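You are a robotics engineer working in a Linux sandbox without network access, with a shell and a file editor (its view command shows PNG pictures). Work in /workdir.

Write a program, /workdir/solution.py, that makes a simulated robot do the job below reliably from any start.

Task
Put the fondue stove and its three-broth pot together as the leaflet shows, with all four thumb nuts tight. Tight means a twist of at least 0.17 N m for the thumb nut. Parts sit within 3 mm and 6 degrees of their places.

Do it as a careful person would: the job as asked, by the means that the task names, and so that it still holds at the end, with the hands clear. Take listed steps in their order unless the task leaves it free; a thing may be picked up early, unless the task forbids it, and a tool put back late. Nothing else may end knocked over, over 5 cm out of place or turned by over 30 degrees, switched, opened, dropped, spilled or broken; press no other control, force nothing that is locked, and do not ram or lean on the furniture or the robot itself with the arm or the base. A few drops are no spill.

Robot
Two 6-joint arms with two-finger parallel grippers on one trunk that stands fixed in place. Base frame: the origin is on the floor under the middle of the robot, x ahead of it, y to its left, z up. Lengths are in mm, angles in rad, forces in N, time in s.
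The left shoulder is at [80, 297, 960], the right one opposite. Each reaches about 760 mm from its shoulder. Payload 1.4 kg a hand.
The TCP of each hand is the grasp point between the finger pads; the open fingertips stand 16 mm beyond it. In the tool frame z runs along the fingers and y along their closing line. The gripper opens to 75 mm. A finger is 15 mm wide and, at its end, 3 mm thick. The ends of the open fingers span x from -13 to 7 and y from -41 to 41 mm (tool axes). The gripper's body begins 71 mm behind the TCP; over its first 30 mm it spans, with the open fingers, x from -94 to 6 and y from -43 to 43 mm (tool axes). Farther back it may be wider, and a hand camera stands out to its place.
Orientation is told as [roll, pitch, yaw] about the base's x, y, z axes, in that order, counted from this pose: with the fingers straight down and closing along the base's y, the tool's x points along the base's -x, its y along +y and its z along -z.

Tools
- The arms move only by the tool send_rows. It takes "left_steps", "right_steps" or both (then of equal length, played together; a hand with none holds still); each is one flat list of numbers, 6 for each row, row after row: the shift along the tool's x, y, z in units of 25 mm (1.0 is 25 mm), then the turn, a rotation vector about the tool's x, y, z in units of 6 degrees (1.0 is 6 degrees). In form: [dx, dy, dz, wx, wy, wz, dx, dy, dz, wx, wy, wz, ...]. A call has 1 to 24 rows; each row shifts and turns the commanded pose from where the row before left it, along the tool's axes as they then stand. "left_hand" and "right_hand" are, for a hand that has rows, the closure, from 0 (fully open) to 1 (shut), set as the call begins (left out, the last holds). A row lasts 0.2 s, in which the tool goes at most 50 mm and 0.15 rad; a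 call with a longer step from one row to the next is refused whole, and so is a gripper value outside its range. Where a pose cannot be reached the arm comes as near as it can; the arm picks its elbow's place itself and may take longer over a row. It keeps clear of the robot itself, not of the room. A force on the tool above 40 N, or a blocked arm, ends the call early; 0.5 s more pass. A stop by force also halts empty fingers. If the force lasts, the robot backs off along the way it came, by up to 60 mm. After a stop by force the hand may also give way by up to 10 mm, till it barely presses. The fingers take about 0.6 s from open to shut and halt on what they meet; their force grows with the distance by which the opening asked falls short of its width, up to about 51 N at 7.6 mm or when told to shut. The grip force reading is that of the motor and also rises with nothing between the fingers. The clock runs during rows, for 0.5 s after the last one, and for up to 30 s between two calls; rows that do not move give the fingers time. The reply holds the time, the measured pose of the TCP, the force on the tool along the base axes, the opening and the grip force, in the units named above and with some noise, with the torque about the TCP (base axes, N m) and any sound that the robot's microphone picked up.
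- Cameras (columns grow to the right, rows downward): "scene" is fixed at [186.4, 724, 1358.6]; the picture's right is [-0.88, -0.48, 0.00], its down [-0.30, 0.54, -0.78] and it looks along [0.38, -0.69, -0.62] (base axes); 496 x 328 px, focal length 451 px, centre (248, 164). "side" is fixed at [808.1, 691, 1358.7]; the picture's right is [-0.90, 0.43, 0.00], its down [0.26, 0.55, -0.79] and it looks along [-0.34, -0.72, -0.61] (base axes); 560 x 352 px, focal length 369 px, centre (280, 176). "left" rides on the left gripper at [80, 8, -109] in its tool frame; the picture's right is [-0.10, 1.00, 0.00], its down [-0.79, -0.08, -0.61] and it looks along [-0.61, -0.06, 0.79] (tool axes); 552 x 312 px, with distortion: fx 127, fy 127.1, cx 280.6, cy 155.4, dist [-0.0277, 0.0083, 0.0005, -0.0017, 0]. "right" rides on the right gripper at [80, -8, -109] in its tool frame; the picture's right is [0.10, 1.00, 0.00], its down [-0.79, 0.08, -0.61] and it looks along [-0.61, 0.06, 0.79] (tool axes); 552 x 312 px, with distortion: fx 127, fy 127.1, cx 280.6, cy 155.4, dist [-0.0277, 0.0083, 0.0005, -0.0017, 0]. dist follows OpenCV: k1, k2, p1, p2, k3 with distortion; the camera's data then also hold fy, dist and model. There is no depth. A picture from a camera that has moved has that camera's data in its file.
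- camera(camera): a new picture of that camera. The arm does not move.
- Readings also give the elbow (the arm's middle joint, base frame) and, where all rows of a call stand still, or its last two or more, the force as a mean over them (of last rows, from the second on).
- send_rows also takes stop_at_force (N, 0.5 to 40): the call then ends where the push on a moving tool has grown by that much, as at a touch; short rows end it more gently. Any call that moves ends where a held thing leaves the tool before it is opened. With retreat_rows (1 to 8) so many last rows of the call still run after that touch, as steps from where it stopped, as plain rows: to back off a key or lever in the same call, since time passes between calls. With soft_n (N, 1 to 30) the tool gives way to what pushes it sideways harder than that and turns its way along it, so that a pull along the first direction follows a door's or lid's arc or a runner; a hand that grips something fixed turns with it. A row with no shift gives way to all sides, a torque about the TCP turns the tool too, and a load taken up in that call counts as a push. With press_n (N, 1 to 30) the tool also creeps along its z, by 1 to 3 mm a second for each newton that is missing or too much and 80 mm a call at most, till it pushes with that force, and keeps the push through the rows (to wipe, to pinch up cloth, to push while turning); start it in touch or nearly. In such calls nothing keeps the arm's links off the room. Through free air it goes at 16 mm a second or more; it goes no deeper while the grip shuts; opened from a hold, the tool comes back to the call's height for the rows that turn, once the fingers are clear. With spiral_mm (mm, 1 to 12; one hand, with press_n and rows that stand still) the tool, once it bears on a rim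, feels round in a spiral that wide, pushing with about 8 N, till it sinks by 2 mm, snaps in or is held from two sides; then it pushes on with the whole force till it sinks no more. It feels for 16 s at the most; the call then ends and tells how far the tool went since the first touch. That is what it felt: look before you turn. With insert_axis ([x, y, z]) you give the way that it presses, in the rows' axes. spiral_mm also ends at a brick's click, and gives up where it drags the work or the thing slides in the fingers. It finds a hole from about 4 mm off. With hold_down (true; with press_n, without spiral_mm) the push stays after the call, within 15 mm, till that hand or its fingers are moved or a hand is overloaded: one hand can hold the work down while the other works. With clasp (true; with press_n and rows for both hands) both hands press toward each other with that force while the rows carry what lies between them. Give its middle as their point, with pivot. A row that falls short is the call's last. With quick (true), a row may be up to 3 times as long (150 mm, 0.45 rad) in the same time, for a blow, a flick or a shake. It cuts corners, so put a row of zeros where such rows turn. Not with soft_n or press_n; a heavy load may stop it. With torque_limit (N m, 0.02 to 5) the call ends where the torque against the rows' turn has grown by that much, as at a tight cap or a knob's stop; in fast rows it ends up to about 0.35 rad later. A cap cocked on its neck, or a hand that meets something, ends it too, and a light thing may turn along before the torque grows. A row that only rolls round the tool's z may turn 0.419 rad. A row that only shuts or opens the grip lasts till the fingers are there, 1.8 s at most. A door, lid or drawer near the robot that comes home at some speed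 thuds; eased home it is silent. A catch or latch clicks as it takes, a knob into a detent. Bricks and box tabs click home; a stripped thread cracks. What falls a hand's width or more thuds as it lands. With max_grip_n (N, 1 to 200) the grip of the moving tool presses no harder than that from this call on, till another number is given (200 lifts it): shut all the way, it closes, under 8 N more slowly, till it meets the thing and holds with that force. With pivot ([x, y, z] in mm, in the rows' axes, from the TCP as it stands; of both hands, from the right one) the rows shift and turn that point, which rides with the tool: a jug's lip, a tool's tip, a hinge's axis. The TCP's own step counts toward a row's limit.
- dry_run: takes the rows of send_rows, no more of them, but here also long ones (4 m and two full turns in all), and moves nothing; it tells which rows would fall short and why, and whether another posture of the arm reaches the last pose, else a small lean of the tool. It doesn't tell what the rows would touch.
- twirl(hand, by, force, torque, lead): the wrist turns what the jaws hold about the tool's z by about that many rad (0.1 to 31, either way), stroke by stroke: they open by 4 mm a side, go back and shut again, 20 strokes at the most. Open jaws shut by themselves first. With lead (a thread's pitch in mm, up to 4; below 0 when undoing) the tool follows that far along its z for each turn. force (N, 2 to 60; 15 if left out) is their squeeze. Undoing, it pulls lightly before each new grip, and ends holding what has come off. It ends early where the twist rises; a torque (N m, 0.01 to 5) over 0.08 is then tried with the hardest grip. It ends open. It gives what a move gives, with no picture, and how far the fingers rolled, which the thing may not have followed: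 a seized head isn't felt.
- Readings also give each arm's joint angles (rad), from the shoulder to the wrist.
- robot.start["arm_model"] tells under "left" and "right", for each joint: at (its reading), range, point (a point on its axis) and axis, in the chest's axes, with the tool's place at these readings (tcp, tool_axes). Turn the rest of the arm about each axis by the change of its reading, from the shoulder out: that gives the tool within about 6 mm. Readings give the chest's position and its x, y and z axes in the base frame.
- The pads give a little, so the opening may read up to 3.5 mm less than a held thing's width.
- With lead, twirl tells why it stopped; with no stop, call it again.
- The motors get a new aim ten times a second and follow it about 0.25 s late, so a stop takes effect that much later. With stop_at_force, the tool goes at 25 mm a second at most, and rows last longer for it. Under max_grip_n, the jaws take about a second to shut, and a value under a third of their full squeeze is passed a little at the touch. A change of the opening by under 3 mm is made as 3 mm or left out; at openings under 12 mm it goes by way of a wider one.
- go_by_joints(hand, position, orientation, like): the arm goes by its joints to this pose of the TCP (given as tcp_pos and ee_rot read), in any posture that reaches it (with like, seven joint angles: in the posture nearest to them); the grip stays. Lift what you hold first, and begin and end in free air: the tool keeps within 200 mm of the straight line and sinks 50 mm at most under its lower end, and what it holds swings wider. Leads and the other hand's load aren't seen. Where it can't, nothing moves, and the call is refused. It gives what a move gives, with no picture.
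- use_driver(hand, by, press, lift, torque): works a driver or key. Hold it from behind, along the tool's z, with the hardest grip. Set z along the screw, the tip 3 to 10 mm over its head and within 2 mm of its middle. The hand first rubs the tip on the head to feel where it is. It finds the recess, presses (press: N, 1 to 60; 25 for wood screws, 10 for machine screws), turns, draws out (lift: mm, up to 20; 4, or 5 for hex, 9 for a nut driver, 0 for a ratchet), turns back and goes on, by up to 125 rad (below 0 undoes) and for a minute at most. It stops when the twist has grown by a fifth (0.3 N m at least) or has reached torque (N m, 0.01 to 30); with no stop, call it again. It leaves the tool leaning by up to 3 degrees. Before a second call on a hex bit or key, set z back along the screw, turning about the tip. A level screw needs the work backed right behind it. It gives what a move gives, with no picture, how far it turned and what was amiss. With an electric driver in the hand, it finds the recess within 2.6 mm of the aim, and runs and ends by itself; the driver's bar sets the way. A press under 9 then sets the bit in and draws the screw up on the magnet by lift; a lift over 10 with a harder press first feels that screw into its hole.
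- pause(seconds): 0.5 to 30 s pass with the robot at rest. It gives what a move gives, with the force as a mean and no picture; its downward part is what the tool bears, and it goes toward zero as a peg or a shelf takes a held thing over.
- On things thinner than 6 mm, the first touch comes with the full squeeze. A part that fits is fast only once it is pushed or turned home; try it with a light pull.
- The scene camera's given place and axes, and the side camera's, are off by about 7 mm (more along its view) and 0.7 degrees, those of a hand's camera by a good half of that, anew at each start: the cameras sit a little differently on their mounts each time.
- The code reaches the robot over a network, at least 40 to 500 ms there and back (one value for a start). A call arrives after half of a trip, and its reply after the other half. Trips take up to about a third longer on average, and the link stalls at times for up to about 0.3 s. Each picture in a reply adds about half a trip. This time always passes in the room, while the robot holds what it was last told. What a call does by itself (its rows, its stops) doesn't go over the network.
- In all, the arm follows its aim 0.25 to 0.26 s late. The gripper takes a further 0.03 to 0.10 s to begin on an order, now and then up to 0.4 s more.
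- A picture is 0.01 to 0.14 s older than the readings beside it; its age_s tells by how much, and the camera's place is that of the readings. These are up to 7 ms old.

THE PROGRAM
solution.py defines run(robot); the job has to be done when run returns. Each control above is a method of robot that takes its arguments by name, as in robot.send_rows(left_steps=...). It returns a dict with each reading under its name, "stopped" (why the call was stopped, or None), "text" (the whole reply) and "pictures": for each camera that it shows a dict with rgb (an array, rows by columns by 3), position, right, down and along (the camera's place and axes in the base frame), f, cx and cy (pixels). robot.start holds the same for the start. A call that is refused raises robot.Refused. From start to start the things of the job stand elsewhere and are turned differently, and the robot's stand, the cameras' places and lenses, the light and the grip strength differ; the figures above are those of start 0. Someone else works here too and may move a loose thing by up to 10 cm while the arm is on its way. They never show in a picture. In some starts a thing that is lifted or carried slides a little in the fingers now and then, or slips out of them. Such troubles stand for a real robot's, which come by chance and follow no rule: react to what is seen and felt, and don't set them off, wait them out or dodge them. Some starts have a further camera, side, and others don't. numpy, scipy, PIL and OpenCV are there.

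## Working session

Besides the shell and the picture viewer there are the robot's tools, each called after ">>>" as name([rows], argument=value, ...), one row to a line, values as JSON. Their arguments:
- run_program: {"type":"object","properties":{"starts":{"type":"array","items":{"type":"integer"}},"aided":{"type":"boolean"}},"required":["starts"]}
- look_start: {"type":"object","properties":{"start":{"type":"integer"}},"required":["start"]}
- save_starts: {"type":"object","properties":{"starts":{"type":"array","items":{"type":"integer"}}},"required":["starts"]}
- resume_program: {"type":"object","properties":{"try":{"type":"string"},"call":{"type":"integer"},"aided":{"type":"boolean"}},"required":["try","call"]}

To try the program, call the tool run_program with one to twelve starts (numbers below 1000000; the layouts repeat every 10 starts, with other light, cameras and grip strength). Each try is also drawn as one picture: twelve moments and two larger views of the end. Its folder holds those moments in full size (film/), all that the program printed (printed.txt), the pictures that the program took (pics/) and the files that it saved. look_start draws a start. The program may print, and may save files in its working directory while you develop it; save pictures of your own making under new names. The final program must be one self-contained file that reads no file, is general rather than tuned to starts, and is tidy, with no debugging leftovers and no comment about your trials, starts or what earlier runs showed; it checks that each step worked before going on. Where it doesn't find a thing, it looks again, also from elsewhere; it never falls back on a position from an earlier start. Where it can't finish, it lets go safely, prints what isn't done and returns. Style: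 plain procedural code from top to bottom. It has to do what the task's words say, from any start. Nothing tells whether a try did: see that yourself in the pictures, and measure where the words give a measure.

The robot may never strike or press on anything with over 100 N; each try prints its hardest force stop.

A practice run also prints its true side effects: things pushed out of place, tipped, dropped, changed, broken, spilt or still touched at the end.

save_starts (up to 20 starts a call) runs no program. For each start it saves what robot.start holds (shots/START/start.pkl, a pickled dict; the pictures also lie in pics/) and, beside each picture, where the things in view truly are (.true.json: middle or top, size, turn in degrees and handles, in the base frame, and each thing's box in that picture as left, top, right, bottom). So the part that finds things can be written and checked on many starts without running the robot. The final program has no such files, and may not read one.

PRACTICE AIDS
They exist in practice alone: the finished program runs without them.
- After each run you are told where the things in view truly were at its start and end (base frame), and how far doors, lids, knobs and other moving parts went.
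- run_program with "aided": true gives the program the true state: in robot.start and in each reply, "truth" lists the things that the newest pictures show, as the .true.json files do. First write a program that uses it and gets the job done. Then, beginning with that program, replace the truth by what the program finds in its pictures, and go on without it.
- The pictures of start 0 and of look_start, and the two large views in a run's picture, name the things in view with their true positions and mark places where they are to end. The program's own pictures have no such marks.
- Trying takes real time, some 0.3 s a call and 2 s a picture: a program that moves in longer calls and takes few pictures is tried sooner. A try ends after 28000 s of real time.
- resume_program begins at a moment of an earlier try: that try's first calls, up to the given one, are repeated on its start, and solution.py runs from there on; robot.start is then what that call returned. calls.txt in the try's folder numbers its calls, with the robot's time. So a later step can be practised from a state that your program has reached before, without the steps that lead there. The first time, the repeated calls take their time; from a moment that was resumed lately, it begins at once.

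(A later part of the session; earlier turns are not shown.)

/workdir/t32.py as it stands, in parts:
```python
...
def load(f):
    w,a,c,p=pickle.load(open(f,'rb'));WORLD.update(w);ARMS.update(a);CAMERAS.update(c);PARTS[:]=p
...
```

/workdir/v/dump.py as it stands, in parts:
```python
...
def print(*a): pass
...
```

```bash
cd /workdir; cat src/g_plan.py
```

```text
# ---------------------------------------------------------------- planning

COURSES = np.arange(36) * 10 * DEG
TILTS = np.arange(0, 71, 5) * DEG


def skin(shape):
    """Points all over a shape."""
    points = []
    for solid in shape:
        points += [np.linspace(a, b, int(norm(b - a) / 5) + 2) for a, b in solid.get("edges", ())]
        for a, b in zip(solid.get("profile", ())[:-1], solid.get("profile", ())[1:]):
            for radius, z in np.linspace(a, b, int(norm(b - a) / 10) + 2):
                angles = np.linspace(0, 2 * np.pi, int(1.2 * radius) + 5, endpoint=False)
                points.append(solid["at"] + UP * z + radius * heading(angles))
    return np.unique(np.concatenate(points).round(1), axis=0)


SKINS = {kind: skin(shape) for kind, shape in SHAPES.items()}


def hand_blocks(arm, opening, load=None):
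    """The convex solids of a hand, and of the part that it holds, in the tool's frame."""
    blocks = [block(solid["corners"] + (0, side * opening / 2, 0), "blind") for side in (-1, 1) for solid in FINGERS[side]]
    blocks += HAND + HAND_CAMERA[SIDES[arm["name"]]]
    if load:
        points = apply(load["offset"], SKINS[load["kind"]])
        ways = np.array(np.meshgrid(*[(-1, 0, 1)] * 3)).reshape(3, -1).T @ load["offset"][:3, :3].T
        blocks.append(block(points[np.unique((points @ ways.T).argmax(0))], "blind"))
    return blocks


def clearances(poses, blocks, things):
    """How near the blocks come, at each of the poses, to each of the things."""
    result = np.full((len(poses), len(things)), 25.0)
    corners = np.concatenate([solid["corners"] for solid in blocks])
    low, high = corners.min(0) - 25, corners.max(0) + 25
    floor = (poses[:, 2, :3] @ corners.T).min(1) + poses[:, 2, 3] - 25
    for k, thing in enumerate(things):
        points = apply(pose_of(thing), SKINS[thing["kind"]])
        near = np.flatnonzero((floor < points[:, 2].max()) & (norm(poses[:, :2, 3] - points[:, :2].mean(0)) < 330))
        local = ((points - poses[near, None, :3, 3]) @ poses[near, :3, :3]).astype(np.float32)
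        rows, columns = np.nonzero(np.all((local > low) & (local < high), -1) & (points[:, 2] > floor[near, None]))
        local = local[rows, columns].T
        apart = np.min([(solid["planes"][:, :3] @ local + solid["planes"][:, 3:]).max(0) for solid in blocks], 0)
        np.minimum.at(result[:, k], near[rows], apart)
    return result


def strain(arm, poses):
    """The cost of the arm's posture for each of the poses: it grows near full stretch and near the joints' stops."""
    cost = np.full(poses.shape[:-2], np.inf)
    near = norm(poses[..., :3, 3] - 240 * poses[..., :3, 2] - arm["points"][1]) < 620
    if near.any():
        angles, miss = solve(arm, poses[near])
        _, points, axes = forward(arm, angles)
        upper, lower = (np.cross(points[:, k + 1] - points[:, k], axes[:, 1]) for k in (1, 2))
        slack = norm(upper) + norm(lower) - norm(upper + lower)
        room = np.minimum(angles - arm["range"][0], arm["range"][1] - angles).min(1) / DEG
        cost[near] = np.where((miss < 0.3) & (slack > 6) & (room > 3), 12 * np.exp(-slack / 16) + 3 * np.exp(-room / 8), np.inf)
    return cost


def trespass(poses, blocks):
    """The cost of coming near the table or the robot's stand, or of reaching out beyond the patch where the parts lay."""
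    corners = np.concatenate([solid["corners"] for solid in blocks[2:3] + blocks[5:6] + HAND + blocks[8:10]])
    world = poses[:, None, :3, 3] + corners @ np.swapaxes(poses[:, :3, :3], 1, 2)
    low, high = WORLD["patch"]
    beyond = np.max([3 * (low[1] + 15 - world[..., 1]), world[..., 1] - high[1] - 40, world[..., 0] - high[0]], (0, 2))
    height = world[..., 2].min(1) - TABLE
    off_stand = np.maximum(world[..., 0] - 190, world[..., 2] - 970).min(1) > 0
    tips = (poses[:, 2, :3] @ np.r_[blocks[0]["corners"], blocks[3]["corners"]].T).min(1) + poses[:, 2, 3] - TABLE
    return np.where((height > 8) & (tips > 0.3) & off_stand, 0.03 * np.maximum(beyond, 0) + 3 * np.exp(-height / 8), np.inf)


def room_needed(thing, own):
    """Small parts that stand loose are given a wide berth; the part in question and the stove need less."""
    return -1.0 if thing is own else 0.0 if on_stove(thing) else 7.0 if thing["kind"] == "leg" else 3.0


def on_stove(part):
    return part["kind"] == "base" or part["carrier"] is PARTS[0]


def pose_costs(arm, poses, opening, things, own, rise):
    """What it costs to come down by rise to each of the poses; infinite where the hand would touch something."""
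    cost = np.maximum(strain(arm, poses), strain(arm, shifted(poses, UP * rise)))
    blocks, possible = hand_blocks(arm, opening), np.isfinite(cost)
    apart = np.min([clearances(shifted(poses[possible], UP * z), blocks, things) for z in (0, 18, 40)], 0)
    spare = apart - [room_needed(thing, own) for thing in things]
    weights = np.array([2 if thing is own else 4 for thing in things])
    cost[possible] += trespass(poses[possible], blocks) + np.where(spare > 0, weights * np.exp(-np.abs(spare) / 4), np.inf).sum(1)
    return cost


def grips_of(grip, tilts=TILTS):
    """The ways to hold a part, as TCP poses in its frame: by course, tilt and side."""
    course, tilt, side = np.meshgrid(COURSES, tilts, [-1, 1] if "wall" in grip else [0], indexing="ij")
    bite = 16 - min((grip["top"] - grip["low"]) / 2, 14)
    place = np.stack([-bite * np.sin(tilt) - np.cos(tilt), side * grip.get("wall", 0),
                      grip["low"] + 16 * np.cos(tilt) + 7 * np.abs(np.sin(tilt))], -1)
    return frame(axes=rot(np.multiply.outer(course, UP))) @ frame(place, aimed(0, tilt))


def hooks_of(grip):
    """The TCP's poses, in a hollow part's frame, with the shut fingertips just behind its near wall.

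    A hand that lies flat reaches farthest; rolled, it keeps its camera off the table."""
    course, tilt, roll = np.meshgrid(COURSES, TILTS, np.radians([0, -55, 55]), indexing="ij")
    slope = np.tan(tilt + np.abs(roll) / 7)
    depth = np.clip(10 / (slope + 0.1), 3, 7)
    tip = np.stack([grip["width"] / 2 - grip["wall"] + 5 + depth * slope, 0 * tilt, grip["top"] - depth], -1)
    corner = np.stack([0 * roll + 7, -3.8 * np.sign(roll), 0 * roll + 16], -1)
    hand = frame(tip, aimed(0, tilt) @ rot(np.multiply.outer(roll, UP))) @ frame(-corner)
    return frame(axes=rot(np.multiply.outer(course, UP))) @ hand


HOLDS = {kind: grips_of(grip) for kind, grip in GRIPS.items()}
LYING_HOLDS = grips_of(dict(low=52, top=63), np.radians([-80, -70, -60, -50, -40, -30, 30, 40, 50, 55, 60, 65]))
OTHER_END = frame((0, 0, 80), rot((np.pi, 0, 0)))


def lying(part):
    return part["kind"] == "leg" and abs(pose_of(part)[2, 2]) < 0.6


def known_parts(*but):
    return [part for part in PARTS if part["found"] and not any(part is other for other in but)]


def repetition(poses):
    """The cost of poses that are like those already tried for this step."""
    return sum(2 * np.exp(-(norm((poses - tried)[..., :3, 3]) / 25) ** 2 - (norm((poses - tried)[..., :3, 2]) / 0.25) ** 2)
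               for tried in WORLD["tried"])


def pick_costs(part, holds, opening=None):
    """By arm, the cost of each way to take hold of a part where it is."""
    poses = pose_of(part) @ holds
    extra = 0.6 * (160 * DEG - lean_of(poses)) ** 2 + repetition(poses)
    return {name: pose_costs(arm, poses, opening or GRIPS[part["kind"]]["opening"], known_parts(), part, 45) + extra
            for name, arm in ARMS.items()}


def place_costs(part, holds, goal, rise):
    """By arm, the cost of each way to hold a part at a goal."""
    return {name: pose_costs(arm, goal @ holds, GRIPS[part["kind"]]["opening"], known_parts(part), part, rise)
            for name, arm in ARMS.items()}


def least(costs):
    return min(cost.min() for cost in costs.values())


def cheapest(plans):
    return min(plans, key=lambda plan: plan["cost"], default={"cost": np.inf})


def best_of(poses, cost):
    return poses[np.unravel_index(cost.argmin(), cost.shape)]


def best_transfer(part, holds, picks, places, goal, period):
    """The cheapest grip that serves at both ends; the goal may be turned by any multiple of the period."""
    plans = []
    for name, place in places.items():
        for turn in range(0, len(COURSES), max(period // 10, 1)):
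            cost = picks[name] + np.roll(place, -turn, 0)
            plans.append({"cost": cost.min(), "move": "park", "part": part, "arm": ARMS[name], "grip": best_of(holds, cost),
                          "goal": goal @ upright(0, 0, 0, COURSES[turn])})
    return cheapest(plans)


def resampled(track, marks, wanted):
    return np.stack([np.interp(wanted, marks, angles) for angles in track.T], 1)


def paced(arm, track, pace):
    """The same track of joint angles in steps of at most so many mm."""
    poses = tool(arm, track)
    steps = gap(poses[1:], poses[:-1])
    marks = np.r_[0, np.cumsum(np.maximum(norm(steps[:, :3]), 280 * norm(steps[:, 3:])) + 1e-6)]
    return resampled(track, marks, np.linspace(0, marks[-1], int(marks[-1] / pace) + 2)[1:])


def route(arm, goal):
    """A track of joint angles to the goal, as clear of the parts as can be. What is out of reach on the way is cut short."""
    start, last = tool(arm), solve(arm, goal)[0]
    blocks, things = hand_blocks(arm, max(arm["width"], arm["opening"]), arm["load"]), known_parts(arm["load"])
    best = np.inf, None
    for rise in (0, 30, 60, 100, 150, 200):
        for pull in (0, 50, 110):
            cost, top = 0.004 * (rise + pull), max(start[2, 3], goal[2, 3]) + rise
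            if cost > best[0]:
                continue
            ends = [[pose, shifted(pose, UP * min(top - pose[2, 3], 90 - pull / 2)),
                     shifted(pose, UP * (top - pose[2, 3]) + pull * heading(bearing(arm["points"][0] - pose[:3, 3])))]
                    for pose in (start, goal)]
            track, miss = solve(arm, between(ends[0] + ends[1][::-1], 15), arm["angles"])
            track = np.vstack([arm["angles"], track[miss < 1], last])
            poses = tool(arm, paced(arm, track, 15))
            spare = clearances(poses, blocks, things).min(1)
            cost += 5 * np.sum(np.exp(-spare / 4) - np.exp(-25 / 4)) + np.minimum(trespass(poses, blocks), 500).mean()
            cost += 0.1 * np.minimum(strain(arm, poses), 10).sum() + 0.1 * np.sum(miss >= 1)
            best = min(best, (cost, track), key=lambda pair: pair[0])
    return paced(arm, best[1], 30)


def room_round(places, *but):
    """How far places on the table are from the nearest part."""
    return cKDTree(np.concatenate([apply(pose_of(other), SKINS[other["kind"]])[:, :2]
                                   for other in known_parts(*but)])).query(places[:, :2])[0]


def free_spots(part, reach, cost_of):
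    """A few places on the table with so much room round them, well apart and the cheapest first."""
    spots = lattice(*WORLD["patch"], 10)[:, :2]
    spots = spots[(spots @ WORLD["hull"][:, :2].T + WORLD["hull"][:, 2]).max(1) < -0.7 * reach]
    room = room_round(spots, part) - reach
    costs = np.where(room > 8, cost_of(spots) + 3 * np.exp(-room / 30), np.inf)
    chosen = []
    while len(chosen) < 8 and np.isfinite(costs.min()):
        chosen.append(spots[costs.argmin()])
        costs[norm(spots - chosen[-1]) < 55] = np.inf
    return [np.r_[spot, 0] for spot in chosen]


def reach_of(part):
    return norm(SKINS[part["kind"]][:, :2]).max()


def stretch_cost(spots, costs, easy=400):
    """A rough cost for getting at spots with the arm that has the best of the given costs."""
    arm = ARMS[min(costs, key=lambda name: costs[name].min())]
    return ((norm(spots - arm["points"][0, :2]) - easy) / 150) ** 2


def best_relay(part, picks, places, goal):
    """The cheapest way to set a part down at a spot from which another grip takes it on to its goal."""
    holds, period, plans = HOLDS[part["kind"]], KINDS[part["kind"]]["period"], []
    for spot in free_spots(part, reach_of(part), lambda spots: stretch_cost(spots, picks) + stretch_cost(spots, places)):
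        there = place_costs(part, holds, shifted(STANDING, spot), 45)
        for turn in range(period // 10 or 1):
            turned = {name: np.roll(cost, -turn, 0) for name, cost in there.items()}
            plans.append(best_transfer(part, holds, picks, turned, upright(*spot, COURSES[turn]) @ STANDING, period))
            plans[-1]["cost"] += best_transfer(part, holds, turned, places, goal, period)["cost"] + 1
    return cheapest(plans)


def due_seat():
    return next((seat for seat in WORLD["seats"] if not seat["done"]), WORLD["seats"][-1])


def place_of(seat):
    """The pose that a seat asks of its part; in a stack, as near to the stove's axis as the part below allows."""
    pose = pose_of(PARTS[0]) @ seat["offset"]
    if seat["on"] != "base":
        pose[:2, 3] += 0.7 * (pose_of(named(seat["on"])[0]) - pose)[:2, 3]
    return pose


def best_hook(part):
    """The cheapest way to hook the fingertips into a hollow part and pull it nearer."""
    hooks = hooks_of(GRIPS[part["kind"]])
    pulls = -45 * heading(COURSES + yaw_of(pose_of(part)))
    room = np.min([room_round(middle_of(part) + share * pulls, part) for share in (0.5, 1)], 0) - KINDS[part["kind"]]["foot"]
    plans = []
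    for name, cost in pick_costs(part, hooks, 3).items():
        nearer = pulls @ heading(bearing(ARMS[name]["points"][0] - middle_of(part)))
        cost = cost + np.where((room > 8) & (nearer > 25), 10 - nearer / 10, np.inf)[:, None, None] + [0, 2, 2]
        plans.append({"cost": cost.min(), "move": "hook", "part": part, "arm": ARMS[name], "grip": best_of(hooks, cost),
                      "goal": shifted(pose_of(part), pulls[cost.min((1, 2)).argmin()])})
    return cheapest(plans)


def swung(part, grips, slant):
    """A part's pose after jaws that shut aslant have turned it about the place where they hold it."""
    pivots = frame((pose_of(part) @ grips)[..., :3, 3])
    return pivots @ upright(0, 0, 0, slant) @ inv(pivots) @ pose_of(part)


def best_righting(leg):
    """The cheapest way to stand a fallen leg up; failing that, to lay it where and how that can be done."""
    ways = []
    for end in (np.eye(4), OTHER_END):
        for slant in np.radians([0, -20, 20, -40, 40]):
            holds = inv(pose_of(leg)) @ swung(leg, end @ LYING_HOLDS, slant) @ end @ LYING_HOLDS
            costs = pick_costs(leg, holds, GRIPS["leg"]["opening"] + 40 * abs(slant))
            ways.append(({name: cost + 6 * abs(slant) for name, cost in costs.items()}, {"end": end, "slant": slant}))
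    picks = min((costs for costs, _ in ways), key=least)
    stands = [shifted(STANDING, spot) for spot in free_spots(leg, 14, lambda spots: stretch_cost(spots, picks, 520))]
    stands = [(place_costs(leg, LYING_HOLDS, goal, 45), goal) for goal in stands]
    plans = [{**best_transfer(leg, LYING_HOLDS, costs, *stand, 0), **way} for costs, way in ways for stand in stands]
    for spot in free_spots(leg, 42, lambda spots: stretch_cost(spots, picks, 330))[:4] if cheapest(plans)["cost"] > 12 else ():
        goals = [upright(*spot, yaw) @ LYING for yaw in COURSES[::3]]
        there = [place_costs(leg, LYING_HOLDS, goal, 45) for goal in goals]
        onward = [cheapest(best_transfer(leg, LYING_HOLDS, costs, *stand, 0) for stand in stands)["cost"] for costs in there]
        for k, goal in enumerate(goals):
            plan = cheapest({**best_transfer(leg, LYING_HOLDS, costs, there[k], goal, 360), **way} for costs, way in ways)
            plans.append({**plan, "cost": plan["cost"] + min(onward[k], onward[k - 6]) + 3})
    return cheapest(plans)


def best_move(parts, seat):
    """The cheapest next move of one of the parts toward a seat: straight there, by way of the table or nearer on a hook."""
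    if lying(parts[0]):
        return cheapest(best_righting(part) for part in parts)
    kind, goal = seat["kind"], place_of(seat)
    places = {name: cost + strain(ARMS[name], goal @ HOLDS[kind])
              for name, cost in place_costs(parts[0], HOLDS[kind], goal, seat["entry"] + 18).items()}
    picks = [pick_costs(part, HOLDS[kind]) for part in parts]
    plan = cheapest({**best_transfer(part, HOLDS[kind], costs, places, goal, KINDS[kind]["period"]), "move": "fit"}
                    for part, costs in zip(parts, picks))
    costs, part = min(zip(picks, parts), key=lambda pair: least(pair[0]))
    if plan["cost"] > 8 and np.isfinite(least(costs)):
        plan = cheapest([plan, best_relay(part, costs, places, goal)])
    if least(costs) > 8 and "wall" in GRIPS[kind] and not on_stove(part):
        plan = cheapest([plan, best_hook(part)])
    return plan


def best_clearing(parts, seat):
    """The cheapest way to take away a small part that stands in the way of the next move."""
    hindrances = []
    for other in known_parts(*parts):
        if not on_stove(other) and not lying(other) and KINDS[other["kind"]]["foot"] < 30:
            other["found"] = False
            hindrances.append((best_move(parts, seat), other))
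            other["found"] = True
    plans = []
    for freed, other in sorted(hindrances, key=lambda pair: pair[0]["cost"])[:2]:
        if not np.isfinite(freed["cost"]):
            break
        holds, offset = HOLDS[other["kind"]], other["offset"]
        picks, busy = pick_costs(other, holds), [middle_of(other), middle_of(freed["part"]), freed["goal"][:3, 3]]
        for spot in free_spots(other, reach_of(other), lambda spots: stretch_cost(spots, picks)
                               + sum(20 * np.exp(-norm(spots - place[:2]) / 60) for place in busy))[:4]:
            goal = other["offset"] = shifted(STANDING, spot)
            plans.append(best_transfer(other, holds, picks, place_costs(other, holds, goal, 45), goal, 0))
            plans[-1]["cost"] = 0.5 * plans[-1]["cost"] + best_move(parts, seat)["cost"]
            other["offset"] = offset
    return cheapest(plans)


def best_parking(arm):
    """The pose on the table in which a hand can most easily leave what it holds."""
    part = arm["load"]
    spots = free_spots(part, reach_of(part), lambda spots: ((norm(spots - arm["points"][0, :2]) - 450) / 150) ** 2)
    goals = np.array([part["came_from"]] + [upright(*spot, yaw) @ STANDING for spot in spots for yaw in COURSES])
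    cost = pose_costs(arm, goals @ inv(part["offset"]), GRIPS[part["kind"]]["opening"], known_parts(part), part, 45)
    return goals[(cost + 2 * (np.arange(len(goals)) > 0)).argmin()]


def turning_pose(nut):
    """The pose at which the fingers take a nut on its rod, however far down it is."""
    return shifted(pose_of(nut), UP * (NUT_DOWN + 2.5 - nut["offset"][2, 3]))


def best_strokes(nut):
    """The arm, the first grip and the angle of the strokes that turn a nut on its rod farthest for the least cost."""
    plans, poses = [], turning_pose(nut) @ HOLDS["nut"]
    for name, cost in place_costs(nut, HOLDS["nut"], turning_pose(nut), 33).items():
        room = clearances(poses.reshape(-1, 4, 4), HAND + HAND_CAMERA[SIDES[name]], known_parts()).min(1)
        cost = cost + 15 * np.maximum(7 - room, 0).reshape(cost.shape)
        for count in range(3, 14):
            along = np.array([np.roll(cost, k, 0) for k in range(count)])
            total = (along.mean(0) + along.max(0)) / 2 + 35 / count + 3 * TILTS[:, None] ** 4 + repetition(poses) / 2
            plans.append({"cost": total.min(), "arm": ARMS[name], "span": COURSES[count - 1], "grip": best_of(HOLDS["nut"], total)})
    return cheapest(plans)


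# ---------------------------------------------------------------- getting about

# Where the hands wait: x, y, z, course and tilt in degrees.
HOMES = {"left": (270, 420, 1020, 15, 12), "right": (290, -320, 1020, 0, 12)}


def station(x, y, z, course, tilt):
    return frame((x, y, z), aimed(course * DEG, tilt * DEG))


def lead(arm, goal, opening=None):
    """Takes a hand to a pose in free air."""
    for _ in range(3):
        follow({arm["name"]: route(arm, goal)}, opening=opening)
        if norm(gap(goal, tool(arm)) * LEVER) < 40:
            return
    check(False, f"the {arm['name']} hand falls short")


def send_home(arm):
    home = station(*HOMES[arm["name"]])
    if norm(gap(home, tool(arm)) * LEVER) > 40:
        lead(arm, home)


def travel(arm, goal, opening=None):
    """Takes a hand to a pose in free air; the other hand goes out of its way first, unless it grips something."""
    for other in ARMS.values():
        if other is not arm and other["opening"] > 0:
            send_home(other)
    lead(arm, goal, opening)


def rise(arm, height):
    """Lifts a hand straight up, as far as it can follow."""
    poses = shifted(tool(arm), np.outer(np.linspace(height, 0, 8), UP))
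    glide({arm["name"]: [poses[np.argmax(solve(arm, poses, arm["angles"])[1] < 1)]]}, pace=12)
```

```bash
cd /workdir; cat src/h_survey.py src/f_find.py; cat z_run.py
```

```text
# ---------------------------------------------------------------- looking about

# Where the left and the right hand look from: x, y, z, course and tilt in degrees.
STATIONS = [((390, 220, 1000, -15, 25), (390, -260, 1000, 15, 25)),
            ((430, 330, 930, 5, 22), (430, -100, 930, 10, 22)),
            ((560, 240, 930, -5, 32), (560, -290, 930, -10, 32)),
            ((430, 80, 930, -15, 22), (380, -320, 930, -20, 18)),
            ((290, 270, 940, 0, 5), (290, -130, 940, 10, 5))]
PLAINEST_FIRST = [("base", "pot", "ring"), ("tin", "cover", "cup", "leg"), ("dish", "guard", "snuffer", "nut", "divider")]
WIDE = (7, 6, 5, 4, 3, 2, 2)


def look(name, reaches=(5, 4, 3, 2, 2)):
    view = take_view(name)
    digest(view, reaches)
    for part in known_parts():
        if part["shown"] > 12 and norm(middle_of(part) - view["pose"][:3, 3]) > 130:
            part["missed"] = (part["missed"] + (part["support"] < 0.15)) * (part["support"] < 0.4)
    return view


def missing(*kinds):
    return [part for part in named(*(kinds or KINDS)) if not part["found"]]


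def survey():
    """Finds all the parts, and learns meanwhile how the arms' readings err."""
    for kind, facts in KINDS.items():
        for _ in range(facts["count"]):
            part = {"kind": kind, "shape": SHAPES[kind], "carrier": None, "offset": np.eye(4), "found": False, "seat": None}
            PARTS.append(enlist(part, np.zeros(6)))
    views = []
    for places in STATIONS:
        glide({name: [station(*place)] for name, place in zip(SIDES, places)})
        for name in SIDES:
            view = take_view(name)
            if not views:
                find(named("ring", "tin", "cover", "leg", "base"), [view], "sure", 60)
            elif len(views) == 1:
                align(view)
            digest(view, WIDE)
            views.append(view)
        if len(views) == 2:
            find(missing("base", "pot", "cup"), recall(views), "sure", 8)
    for kinds in PLAINEST_FIRST:
        find(named(*kinds), recall(views))
    points = np.concatenate([apply(pose_of(part), SKINS[part["kind"]]) for part in known_parts()])
    WORLD.update(patch=(points.min(0), points.max(0)), hull=ConvexHull(points[:, :2]).equations)
    note("survey", " ".join(f"{p['kind'][:3]}{p['score'] * 100:.0f}" for p in PARTS))


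def absent(part):
    """Whether the last picture should have shown a part and didn't."""
    return part["shown"] > 4 and part["support"] < 0.3


def regain(part, view, doubt, pivot=None, fair=0.7):
    """Where a part fits a view less than fairly, tries whether it has moved by more than its edges can be followed."""
    if not part["found"] or part["shown"] < 4 or part["support"] > fair:
        return
    support, cov, items = part["support"], WORLD["cov"].copy(), [dict(item) for item in WORLD["items"]]
    pivot, dice = frame(middle_of(part)) if pivot is None else pivot, np.random.default_rng(0)
    for scale in (1, 0.5, 0.25):
        things = scene_for(view)
        edges = expected_edges(view, things, [k for k, thing in enumerate(things) if thing is part], 4)
        moves = nudged(pivot, dice.normal(size=(1500, 6)) * doubt * scale) @ inv(pivot)
        points = edges["world"][:, None, None] @ np.swapaxes(moves[:, :3, :3], 1, 2)
        strength = edge_strength(view, edges, project(view, points[:, :, 0] + moves[:, :3, 3]), 1 + scale)
        best = moves[(edges["worth"] @ np.clip(strength, 0, 0.25)).argmax()]
        part["offset"] = inv(pose_of(part["carrier"])) @ best @ pose_of(part)
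    unsettle(part, doubt / 2, pivot)
    digest(view, (3, 2, 2))
    note("  regain", part["kind"], f"{support:.2f} {part['support']:.2f}")
    if part["support"] < support + 0.12:
        WORLD["cov"] = cov
        for item, before in zip(WORLD["items"], items):
            item.update(before)
        move_view(view, pose_of(view["camera"]))


def find_near(part, views):
    """Seeks a part on the table round the place where it was."""
    place = middle_of(part)[:2]
    find([part], views, "sure", patch=(place - 140, place + 140), fallen=True)
    note("  find near", part["kind"], f"{part['score']:.2f}", middle_of(part)[:2] - place, f"lean {lean_of(pose_of(part)) / DEG:.0f}")
    if part["found"]:
        digest(views[-1])


def go_aside(arm, place, side):
    """Takes a hand to where its camera sees a place from above and from one side."""
    away = (place - arm["points"][0]) * [1, 1, 0]
    course = bearing(away) + side * 25 * DEG
    tallest = max(apply(pose_of(part), SKINS[part["kind"]])[:, 2].max() for part in known_parts())
    spot = arm["points"][0] + unit(away) * np.clip(norm(away), 380, 630) - 70 * heading(course)
    poses = frame(np.r_[spot[:2], tallest + 55], aimed(course, TILTS))
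    travel(arm, best_of(poses, strain(arm, poses) + 3 * TILTS), 75)


def look_for(part, arm, *views):
    """Seeks a part round the place where it was, in the given views and in two more."""
    place, views, part["found"] = middle_of(part), list(views), False
    for side in (1, -1):
        go_aside(arm, place, side)
        views.append(look(arm["name"], WIDE))
    find_near(part, views)


def review():
    """Follows up the loose parts that have failed to show in several pictures."""
    for part in known_parts(PARTS[0]):
        if not part["carrier"] and part["missed"] > 2:
            note("  review", part["kind"], middle_of(part))
            look_for(part, min(ARMS.values(), key=lambda arm: norm(middle_of(part) - arm["points"][0])))


def search():
    """Looks all over the table for the parts whose places aren't known."""
    views = []
    for places in STATIONS:
        for name, place in zip(SIDES, places):
            if missing():
                travel(ARMS[name], station(*place), 75)
                views.append(look(name, WIDE))
        if missing():
            parts = missing()
            find(parts, recall(views), "likely" if places is STATIONS[-1] else "sure", fallen=True)
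            note("  search", [(part["kind"], round(part["score"], 2), middle_of(part).round().tolist()) for part in parts])

# ---------------------------------------------------------------- finding parts

STANDING = upright(0, 0, TABLE)
LYING = frame((-40, 0, TABLE + 11), rot((0, 90 * DEG, 0)))


def shades(colours, table):
    """Log brightness against the table's, and two hues that do not depend on the light."""
    return np.concatenate([np.log((colours[..., :1] + 8) / (table + 8)), colours[..., 1:] / (colours[..., :1] + 12)], -1)


def prepare(view):
    """Works out how like each look each pixel is, and how far the view is free of the known things."""
    if "likeness" not in view:
        seen = shades(view["tones"], np.percentile(view["tones"][..., 0], 75))
        off = np.sum(((seen[:, :, None] - shades(TONES, 160)) / SPREADS) ** 2, -1)
        view["likeness"] = (1 / (1 + off ** 2 / 4)).astype(np.float32)
    pixels = np.stack(np.meshgrid(*(np.arange(0, size + 3, 4) for size in view["size"])), -1)
    depth, _, owner = trace(scene_for(view) + view["blinds"], view["pose"][:3, 3], rays(view, pixels.reshape(-1, 2)))
    view["free"] = np.where(owner < 0, 1e4, depth).reshape(pixels.shape[:2])


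def rate(view, shape, pose, shifts):
    """How well a view shows the shape at the pose under each of the shifts, and how much the view counts there."""
    eye = view["pose"][:3, 3]
    scores, counts = np.zeros(len(shifts)), np.zeros(len(shifts))
    places = apply(pose, shape[0]["middle"]) + shifts
    tiles = np.where(within(view, project(view, places), 4), np.round(unit(places - eye) * 4) @ [1, 10, 100], np.nan)
    for tile in np.unique(tiles[np.isfinite(tiles)]):
        own = np.flatnonzero(tiles == tile)
        middle = shifts[own[np.argmin(norm(shifts[own] - shifts[own].mean(0)))]]
        edges = expected_edges({**view, "blinds": []}, [{"shape": shape, "pose": shifted(pose, middle)}], [0])
        total = edges["worth"].sum()
        if total < 2:
            continue
        picks = np.searchsorted(np.cumsum(edges["worth"]), (np.arange(28) + 0.5) / 28 * total)
        edges = {key: value[picks] for key, value in edges.items()}
        points = edges["world"] + (shifts[own] - middle)[:, None]
        pixels = project(view, points)
        sides = [np.clip(np.round(pixels + k * edges["normal"]).astype(int), 0, view["size"] - 1) for k in (-1.6, 1.6)]
        low, high = (view["tones"][side[..., 1], side[..., 0]] for side in sides)
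        strength = contrast((high - low) / (25 + (high[..., :1] + low[..., :1]) / 2), edges["change"], edges["vague"])
        like = [view["likeness"][side[..., 1], side[..., 0], look] for side, look in zip(sides, edges["looks"].T)]
        like = np.where(edges["outward"] > 0, like[0], np.where(edges["outward"] < 0, like[1], np.minimum(*like))) \
            * (0.5 + 0.5 * np.minimum(*like))
        cells = (sides[0] + 2) // 4
        open_ = within(view, pixels) & (view["free"][cells[..., 1], cells[..., 0]] > norm(points - eye) - 5)
        shown = np.clip((strength - 0.03) / 0.17, 0, 1) * (0.25 + 0.75 * like)
        scores[own] = (shown * open_).sum(1) / np.maximum(open_.sum(1), 1)
        counts[own] = open_.mean(1) ** 2 * min(1.0, total / 15) * (300 / max(norm(places[own[0]] - eye), 200))
    return scores, counts


def vote(views, shape, pose, shifts):
    scores, counts = np.array([rate(view, shape, pose, shifts) for view in views]).swapaxes(0, 1)
    return (scores * counts).sum(0) / (counts.sum(0) + 0.12 * len(views) ** 0.7)


def lattice(low, high, step):
    """Level shifts on a grid."""
    x, y = np.meshgrid(np.arange(low[0], high[0] + 0.01, step), np.arange(low[1], high[1] + 0.01, step))
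    return np.stack([x.ravel(), y.ravel(), np.zeros(x.size)], 1)


def yaws_of(period, step):
    return np.arange(-period / 2, period / 2, step) * DEG if period else [0]


def seek(part, views, low, high, rest, period, rivals=PARTS):
    """Yields again and again the best score and pose that its rivals leave for a part in the attitude rest."""
    foot, body = KINDS[part["kind"]]["foot"], part["shape"][:1]
    plain = "profile" in body[0] and lean_of(rest) < 0.1
    shifts = lattice(low, high, 4)
    scores = np.max([vote(views, body, upright(0, 0, 0, yaw) @ rest, shifts) for yaw in yaws_of(0 if plain else period, 12)], 0)
    while True:
        for other in rivals:
            if other["found"] and abs(pose_of(other)[2, 3] - rest[2, 3]) < 14:
                scores[norm(shifts[:, :2] - middle_of(other)[:2]) < foot + KINDS[other["kind"]]["foot"] - 6] = 0
        best, left = (0.0, rest), scores.copy()
        for _ in range(5):
            peak, rough = shifts[left.argmax()], left.max()
            if rough <= 0.7 * best[0]:
                break
            left[norm(shifts - peak) < 20] = 0
            near = peak + lattice((-4, -4), (4, 4), 4 / 3)
            rough = vote(views, body, rest, near).max() if plain else rough
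            for yaw in yaws_of(period, 5):
                pose = upright(0, 0, 0, yaw) @ rest
                fine = (vote(views, part["shape"], pose, near) + rough) / 2
                if fine.max() > best[0]:
                    best = fine.max(), shifted(pose, near[fine.argmax()])
        yield best


def named(*kinds):
    return [part for kind in kinds for part in PARTS if part["kind"] == kind]


def align(view):
    """Turns a camera's believed pose by some degrees, until the known parts fall on their images."""
    parts = [thing for thing in scene_for(view) if thing["kind"] != "finger"]
    edges = expected_edges(view, parts + view["fingers"], range(len(parts)), 5)
    edges = {key: value[edges["worth"] == 1] for key, value in edges.items()}
    steps = np.arange(-9, 10) * DEG
    turns = np.array([(0, 0, 0, x, y, z) for x in steps for y in steps for z in steps])
    poses = nudged(view["pose"], turns[norm(turns) < 9.5 * DEG])
    pixels = np.stack([project(view, edges["world"], pose) for pose in poses], 1)
    best = poses[np.clip(edge_strength(view, edges, pixels, 2.0), 0, 0.4).sum(0).argmax()]
    believe(view["camera"], best, doubts(8, 8, 1.5, 1.5), parts[0])
    move_view(view, pose_of(view["camera"]))


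def seekers_for(part, views, patch, fallen):
    """The searches for a part, each with what would carry it. One that has fallen may lie on its side or in its seat."""
    kind, period = part["kind"], KINDS[part["kind"]]["period"]
    seekers = [(seek(part, views, *patch, STANDING, period), None)]
    if fallen and kind == "leg":
        seekers.append((seek(part, views, *patch, LYING, 180), None))
    if fallen and kind == due_seat()["kind"]:
        x, y, z = place_of(due_seat())[:3, 3]
        seekers.append((seek(part, views, (x - 4, y - 4), (x + 4, y + 4), upright(0, 0, z), period, named(kind)), PARTS[0]))
    return seekers


def find(parts, views, least="likely", doubt=3, patch=ROOM, fallen=False):
    """Seeks parts on a patch of the table in all the views together."""
    riders = [other for other in PARTS if other["found"] and any(other["carrier"] is part for part in parts)]
    for part in parts + riders:
        part["found"] = False
    for view in views if parts else ():
        prepare(view)
    seekers = {part["kind"]: seekers_for(part, views, patch, fallen) for part in parts}
    for part in parts:
        finds = [(*next(seeker), carrier) for seeker, carrier in seekers[part["kind"]]]
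        part["score"], pose, carrier = max(finds, key=lambda found: found[0])
        if part["score"] > KINDS[part["kind"]]["likely" if riders else least]:
            reset(part, pose, doubts(doubt, 3, 3, 4) if carrier else doubts(doubt, 0.02, 0.01, 4))
            hand_over(part, carrier)
            part["seat"] = None
    for rider in riders:
        rider["found"] = True


def recall(views):
    """Gives earlier views the camera poses that fit all that is known now."""
    for view in views:
        arm = view["camera"]["carrier"]
        move_view(view, forward(arm, view["angles"] + arm["errors"])[0] @ view["camera"]["offset"])
    return views


def begin(robot):
    connect(robot)
    start_tracking(robot.start)
    WORLD.update(seats=list_seats(), tried=[], draws=0)
    survey()
    WORLD["first_place"] = pose_of(PARTS[0])[:3, 3]


def withdraw():
    """Leaves the hands empty and clear of the table."""
    for _ in range(3):
        try:
            if not all(seat["done"] for seat in WORLD["seats"]):
                free_hands()
            for arm in ARMS.values():
                send_home(arm)
            return
        except Exception as trouble:
            print(f"Trouble in withdrawing: {trouble}")


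def run(robot):
    try:
        begin(robot)
        assemble()
    except Exception as trouble:
        print(f"Trouble in looking about: {trouble}")
    withdraw()
    undone = [seat["kind"] for seat in WORLD["seats"] if not seat["done"]]
    print("Not done: " + ", ".join(undone) if undone else "The stove is put together.")
```

```bash
cd /workdir; cat src/b1_shapes.py src/b2_kinds.py; cat nt.sh; cat t46.py; cat show.py; ls runs | tail -15
```

```text
def mirrored(corners, side, look):
    return [block([(x, side * y, z) for x, y, z in corners], look)]


CORNERS = np.array([(67.0, 67.0), (67.0, -67.0), (-67.0, 67.0), (-67.0, -67.0)])
BLADE = [(x, y, z) for x, z in ((0, 0), (60.8, 0), (65.2, 4.4), (65.2, 64), (0, 64)) for y in (-1, 1)]
SHAPES = {
    "base": [slab((0, 0, 9), (87.5, 87.5, 9), "slate"), lathe([(48.5, 18.05), (0, 18.05)], ["mirror"])]
            + [lathe([(3, 18), (3, 119), (0, 119)], ["rod"] * 2, corner) for corner in CORNERS],
    "dish": [lathe([(0, 0), (47, 0), (47, 20), (44, 20), (44, 4), (34, 4), (34, 10.5), (30.7, 10), (30.7, 4), (0, 4)],
                   ["mirror", "mirror", "steel", "shade", "shade", "shade", "steel", "shade", "shade"])],
    "cup": [lathe([(0, 0), (29, 0), (29, 28), (26, 28), (26, 4), (0, 4)], ["black"] * 3 + ["pit"] * 2)],
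    "tin": [lathe([(0, 0), (25, 0), (25, 37), (21.3, 38), (0, 38)], ["blue", "blue", "blue", "paste"])],
    "cover": [lathe([(26, 0), (29, 0), (29, 19), (13.3, 19), (13.3, 16), (26, 16), (26, 0)], ["brass"] * 6)],
    "snuffer": [lathe([(7.8, 8.7), (7.8, 22), (0, 22)], ["black"] * 2),
                lathe([(0, 0), (12, 0), (12, 4), (25, 7), (25, 8.4), (0, 8.8)], ["dim"] * 3 + ["steel"] * 2)],
    "leg": [lathe([(4.4, 0), (10.3, 0), (10.8, 0.5), (10.8, 79.5), (10.3, 80), (4.4, 80), (4.4, 0)], ["wood"] * 5 + ["hole"])],
    "ring": [lathe([(57, 0), (76.3, 0), (76.3, 10), (57, 10), (57, 0)], ["black"] * 4)]
            + [lathe([(4, 0), (12.5, 0), (12.5, 10), (4, 10), (4, 0)], ["black"] * 4, corner) for corner in CORNERS]
            + [slab((*0.84 * corner, 5), (7, 7, 5), "black", bearing(corner)) for corner in CORNERS],
    "nut": [lathe([(3, 0), (11.3, 0), (12.5, 1.2), (12.5, 11.8), (11.3, 13), (3, 13), (3, 0)], ["brass"] * 5 + ["hole"])],
    "pot": [lathe([(0, 0), (55, 0), (55, 7), (66, 7), (70, 12), (70, 90), (67.5, 90), (67, 11), (0, 11)],
                  ["red"] * 6 + ["cream"] * 2)]
           + [slab((side * 84, 0, 69), (16, 15, 5), "black") for side in (-1, 1)],
    "divider": [lathe([(0, 67), (8.6, 67), (8.6, 96), (0, 96)], ["black"] * 3)]
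               + [block(apply(upright(0, 0, 0, turn), BLADE), "mirror") for turn in np.radians([0, 120, 240])],
    "guard": [lathe([(63, 0), (66, 0), (66, 7.5), (72, 9), (47, 13), (47, 23), (43.5, 23), (43.5, 7.5), (63, 7.5), (63, 0)],
                    ["rod"] * 3 + ["mirror"] * 4 + ["rod"] * 2)],
}
FINGER_TIP = [(7, 0, 16), (7, 2.3, 16), (-4, 0, 16), (-4, 2, 16), (-16, 0, 3.6), (-16, 2, 3.6)]
FINGER_WAIST = [(7, 0, -10.7), (7, 7.2, -10.7), (-25.3, 0, -10.7), (-25.3, 3, -10.7)]
FINGER_ROOT = [(7, 0, -48), (7, 22.7, -48), (-49, 0, -48), (-49, 10, -48)]
FINGER_MOUNT = [(x, y, z) for x in (9, -90) for y in (-2, 28) for z in (-46, -75)]
FINGER_HULL = FINGER_MOUNT + [(x, y, 22) for x in (12, -12) for y in (-5, 9)]
FINGERS = {side: mirrored(FINGER_TIP + FINGER_WAIST, side, "finger") + mirrored(FINGER_WAIST + FINGER_ROOT, side, "finger")
           + mirrored(FINGER_MOUNT, side, "blind") for side in (-1, 1)}
FINGER_BLINDS = {side: mirrored(FINGER_HULL, side, "blind") for side in (-1, 1)}
HAND = [slab((-43, 0, -80), (53, 50, 23), "blind"), slab((-43, 0, -150), (34, 34, 50), "blind")]
HAND_CAMERA = {side: [block(apply(frame((86.7, 8 * side, -117.7), rot((0, -0.66, 0))), slab((0, 0, 0), (15, 15, 15), "blind")["corners"]),
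                            "blind"), slab((40, 5 * side, -118), (50, 12, 9), "blind")] for side in (-1, 1)}

# foot: radius on the table; period: degrees after which it looks the same (0: round);
# sure, likely: the scores that count as a find in one picture and in several.
KINDS = {
    "base": dict(count=1, foot=87, period=90, sure=0.42, likely=0.3),
    "pot": dict(count=1, foot=63, period=180, sure=0.27, likely=0.22),
    "ring": dict(count=1, foot=75, period=90, sure=0.45, likely=0.35),
    "tin": dict(count=1, foot=25, period=0, sure=0.4, likely=0.3),
    "cover": dict(count=1, foot=29, period=0, sure=0.4, likely=0.3),
    "cup": dict(count=1, foot=29, period=0, sure=0.46, likely=0.33),
    "snuffer": dict(count=1, foot=25, period=0, sure=0.5, likely=0.3),
    "dish": dict(count=1, foot=45, period=0, sure=0.4, likely=0.24),
    "guard": dict(count=1, foot=72, period=0, sure=0.4, likely=0.22),
    "leg": dict(count=4, foot=11, period=0, sure=0.4, likely=0.27),
    "nut": dict(count=4, foot=12, period=0, sure=0.4, likely=0.3),
    "divider": dict(count=1, foot=20, period=120, sure=0.4, likely=0.28),
}
ROOM = (230, -640), (870, 540)

# width: what lies between the pads; opening: on the way there; low, top: the heights between which the pads hold;
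# wall: for a part that is held by its wall, that wall's radius.
GRIPS = {
    "base": dict(width=6, opening=30, low=42, top=70),
    "dish": dict(width=3, opening=17, low=8, top=20, wall=45.5),
    "cup": dict(width=58, opening=75, low=11, top=28),
    "tin": dict(width=50, opening=67, low=27, top=38),
    "cover": dict(width=58, opening=75, low=3, top=19),
    "snuffer": dict(width=15, opening=33, low=10, top=22),
    "leg": dict(width=22, opening=42, low=45, top=80),
    "ring": dict(width=18.5, opening=36, low=1.5, top=10, wall=66),
    "nut": dict(width=25, opening=42, low=1.5, top=13),
    "pot": dict(width=4, opening=22, low=58, top=90, wall=68.5),
    "divider": dict(width=17, opening=35, low=74, top=96),
    "guard": dict(width=4, opening=20, low=15, top=23, wall=45),
}

# The leaflet's steps in order. height: of the part's place above the table; entry: how far above that place it first
# meets its seat; rim: the radius at which it does; play: the room that the seat leaves; yaw: its turn on the base;
# bevel: the height of a bevel at its foot that leads it in; drop: how far above its place it is let go.
SEATS = {
    "dish": dict(on="base", height=12, entry=6, rim=47, play=1.5),
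    "cup": dict(on="dish", height=16, entry=6.5, rim=29, play=1.5),
    "tin": dict(on="cup", height=20, entry=24, rim=25, play=1),
    "cover": dict(on="tin", height=44, entry=14, rim=26, play=1),
    "snuffer": dict(on="cover", height=59, entry=4, rim=12, play=1.2),
    "leg": dict(on="base", height=18, entry=101, rim=4, play=1.2),
    "ring": dict(on="base", height=98, entry=21, rim=80, play=0.8),
    "nut": dict(on="base", height=114, entry=5, rim=3, play=0.2),
    "pot": dict(on="ring", height=100, entry=8, rim=55, play=1.8, yaw=90 * DEG),
    "divider": dict(on="pot", height=112, entry=79, rim=50, play=1.2, bevel=4.5, drop=4.5),
    "guard": dict(on="pot", height=183, entry=8, rim=60, play=1.5, drop=3),
}
NUT_DOWN = 108.0  # the height of a nut that bears on the ring
TWIST = 0.33  # N m; well above what counts as tight, as the joints' friction shows in the reading
SLIPPING_TWIST = 0.24  # N m; asked for once the pads must be slipping round a nut
# nt.sh run from to [extra grep -v pattern]: compact notes
grep -v "hover\| at \| width\| shut\|regain\|stroke\|  seen\|lifted\|over \|above\|felt\|lower\|centred\|torque grew\|it sank${4:+\|$4}" runs/$1*/notes.txt | awk -v a=${2:-0} -v b=${3:-99999} '$1>=a && $1<=b' | sed 's/; the commanded pose is now the measured one//; s/stopped in row//; s/np.float64//g; s/\. / /g; s/\.\]/]/g' | awk '$2=="peck"{n++; next} $2=="down"{printf "[%d pecks] ", n; n=0; next} {print}' | cut -c1-125
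# t46.py run kind : truth of a kind whenever it changes
import pickle,glob,sys,numpy as np
L=pickle.load(open(glob.glob(f'runs/{sys.argv[1]}*')[0]+'/log.pkl','rb'));last=None
a,b=(int(x) for x in sys.argv[3:5])
for n,(name,k,r) in enumerate(L):
    for t in r.get('truth') or []:
        if sys.argv[2] in t['name'] and a<=n<=b:
            v=np.r_[t['centre'],t.get('tilt') or 0,t.get('yaw') or 0]
            if last is None or abs(v-last).max()>.9: print(n,name,v.round(1));last=v
# show.py run scale cols n[:l,t,r,b] ...   overlays of the believed scene on the pictures of calls n (crop in the turned picture); n- = no overlay
exec(open('dev.py').read())
run,s,cols=sys.argv[1],float(sys.argv[2]),int(sys.argv[3]);run=os.path.basename(glob.glob(f'runs/{run}*')[0])
L=loadlog(run);S=pickle.load(open(f'runs/{run}/seen.pkl','rb'));ims=[];crop=None
def logged(n):
    v=make_view(next(iter(L[n][2]['pictures'].values())));v['pose']=S[n]['pose']
    return v,[dict(kind=k,pose=P,shape=SHAPES[k] if k!='finger' else FINGERS[1 if y>0 else -1]) for k,P,_,_,y in S[n]['things']]
for a in sys.argv[4:]:
    a,_,c=a.partition(':');n=max(k for k in S if k<=int(a.rstrip('-')));crop=[int(int(x)*s) for x in c.split(',')] if c else crop
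    v,T=logged(n);im=draw(v,None if a[-1]=='-' else T,s)
    if crop: im=im[crop[1]:crop[3],crop[0]:crop[2]].copy()
    cv2.putText(im,str(n),(3,14),0,.5,(0,255,255));ims.append(im)
grid(ims,cols)
021_start59
021_start62
021_start67
022_start70
022_start71
022_start72
022_start73
022_start74
022_start75
022_start76
022_start77
022_start78
022_start79
022_start80
022_start83
```

```bash
cd /workdir; export OMP_NUM_THREADS=1 OPENBLAS_NUM_THREADS=1; cat > t55.py <<'E'
# t55.py run kind a b : truth of all things of a kind (by name) whenever one changes
import pickle,glob,sys,numpy as np
L=pickle.load(open(glob.glob(f'runs/{sys.argv[1]}*')[0]+'/log.pkl','rb'));last={}
a,b=(int(x) for x in sys.argv[3:5])
for n,(name,k,r) in enumerate(L):
    for t in r.get('truth') or []:
        if sys.argv[2] in t['name'] and a<=n<=b:
            v=np.r_[t['centre'],t.get('tilt') or 0]
            if not any(abs(v-w).max()<2.5 for w in last.values()): print(n,name,t['name'],v.round(0));last[n,t['name']]=v
E
python3 t55.py 022_start71 nut 560 1000 | head -70; bash nt.sh 022_start71 600 760 | head -70
```

```text
560 send_rows thumb nut [390. 435. 746.   0.]
560 send_rows thumb nut [506. 353. 746.   0.]
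560 send_rows thumb nut [632.  62. 856.   0.]
561 camera thumb nut [390. 435. 746.   0.]
561 camera thumb nut [506. 353. 746.   0.]
562 send_rows thumb nut [390. 435. 746.   0.]
629 send_rows thumb nut [505. 319. 747. 180.]
645 send_rows thumb nut [391. 436. 779.   0.]
647 send_rows thumb nut [441. 357. 746.   0.]
666 send_rows thumb nut [439. 359. 777.   1.]
668 send_rows thumb nut [396. 115. 774.   1.]
670 send_rows thumb nut [395. 110. 754.   1.]
671 send_rows thumb nut [390. 112. 752.   1.]
673 send_rows thumb nut [388. 112. 748.   1.]
687 send_rows thumb nut [386. 112. 779.   0.]
689 send_rows thumb nut [632. -74. 886.   3.]
691 send_rows thumb nut [633. -73. 873.   3.]
693 send_rows thumb nut [633. -73. 870.   3.]
695 send_rows thumb nut [636. -72. 869.   3.]
697 send_rows thumb nut [633. -73. 865.   3.]
700 send_rows thumb nut [634. -72. 861.   2.]
761 send_rows thumb nut [633. -72. 858.   0.]
842 send_rows thumb nut [633. -72. 855.   0.]
621  tight 6.02 nut 0.98/36 [67.3 67.1 108.3]
621 park nut [386 115.4] left cost 4.5 tilt 20 
629 STOP  4 (left hand): the held thing left the tool
629 TROUBLE a part slipped out of the left hand 
637   find near nut 0.49 [-1.3 -32] lean 0
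637 park nut [386 115.4] left cost 4.5 tilt 20 
647 STOP  6 (left hand): the held thing left the tool
647 TROUBLE a part slipped out of the left hand 
655   find near nut 0.51 [50.7 42.7] lean 0
655 park nut [386 115.4] left cost 4.5 tilt 20 
678  parked nut 1.00/42 [1.6 -6.1 -0 -0 0 0]
678 fit nut [633.4 -61.2] right cost 3.3 tilt 50 
702   sunk nut 0.95/19 [0.3 -0.1 -4.9 -0.3 0.8 -0.2]
703  probe nut 0.96/22 [0.8 0.8 -4.6 -0.3 0.9 -0]
707  left nut 0.93/40 [0.4 0.6 1.1 0.5 -0.1 -0.1] base 0.85/35 [564.6 1.7 1.6]
707 tighten right span 60 tilt 45 cost 11.5
```

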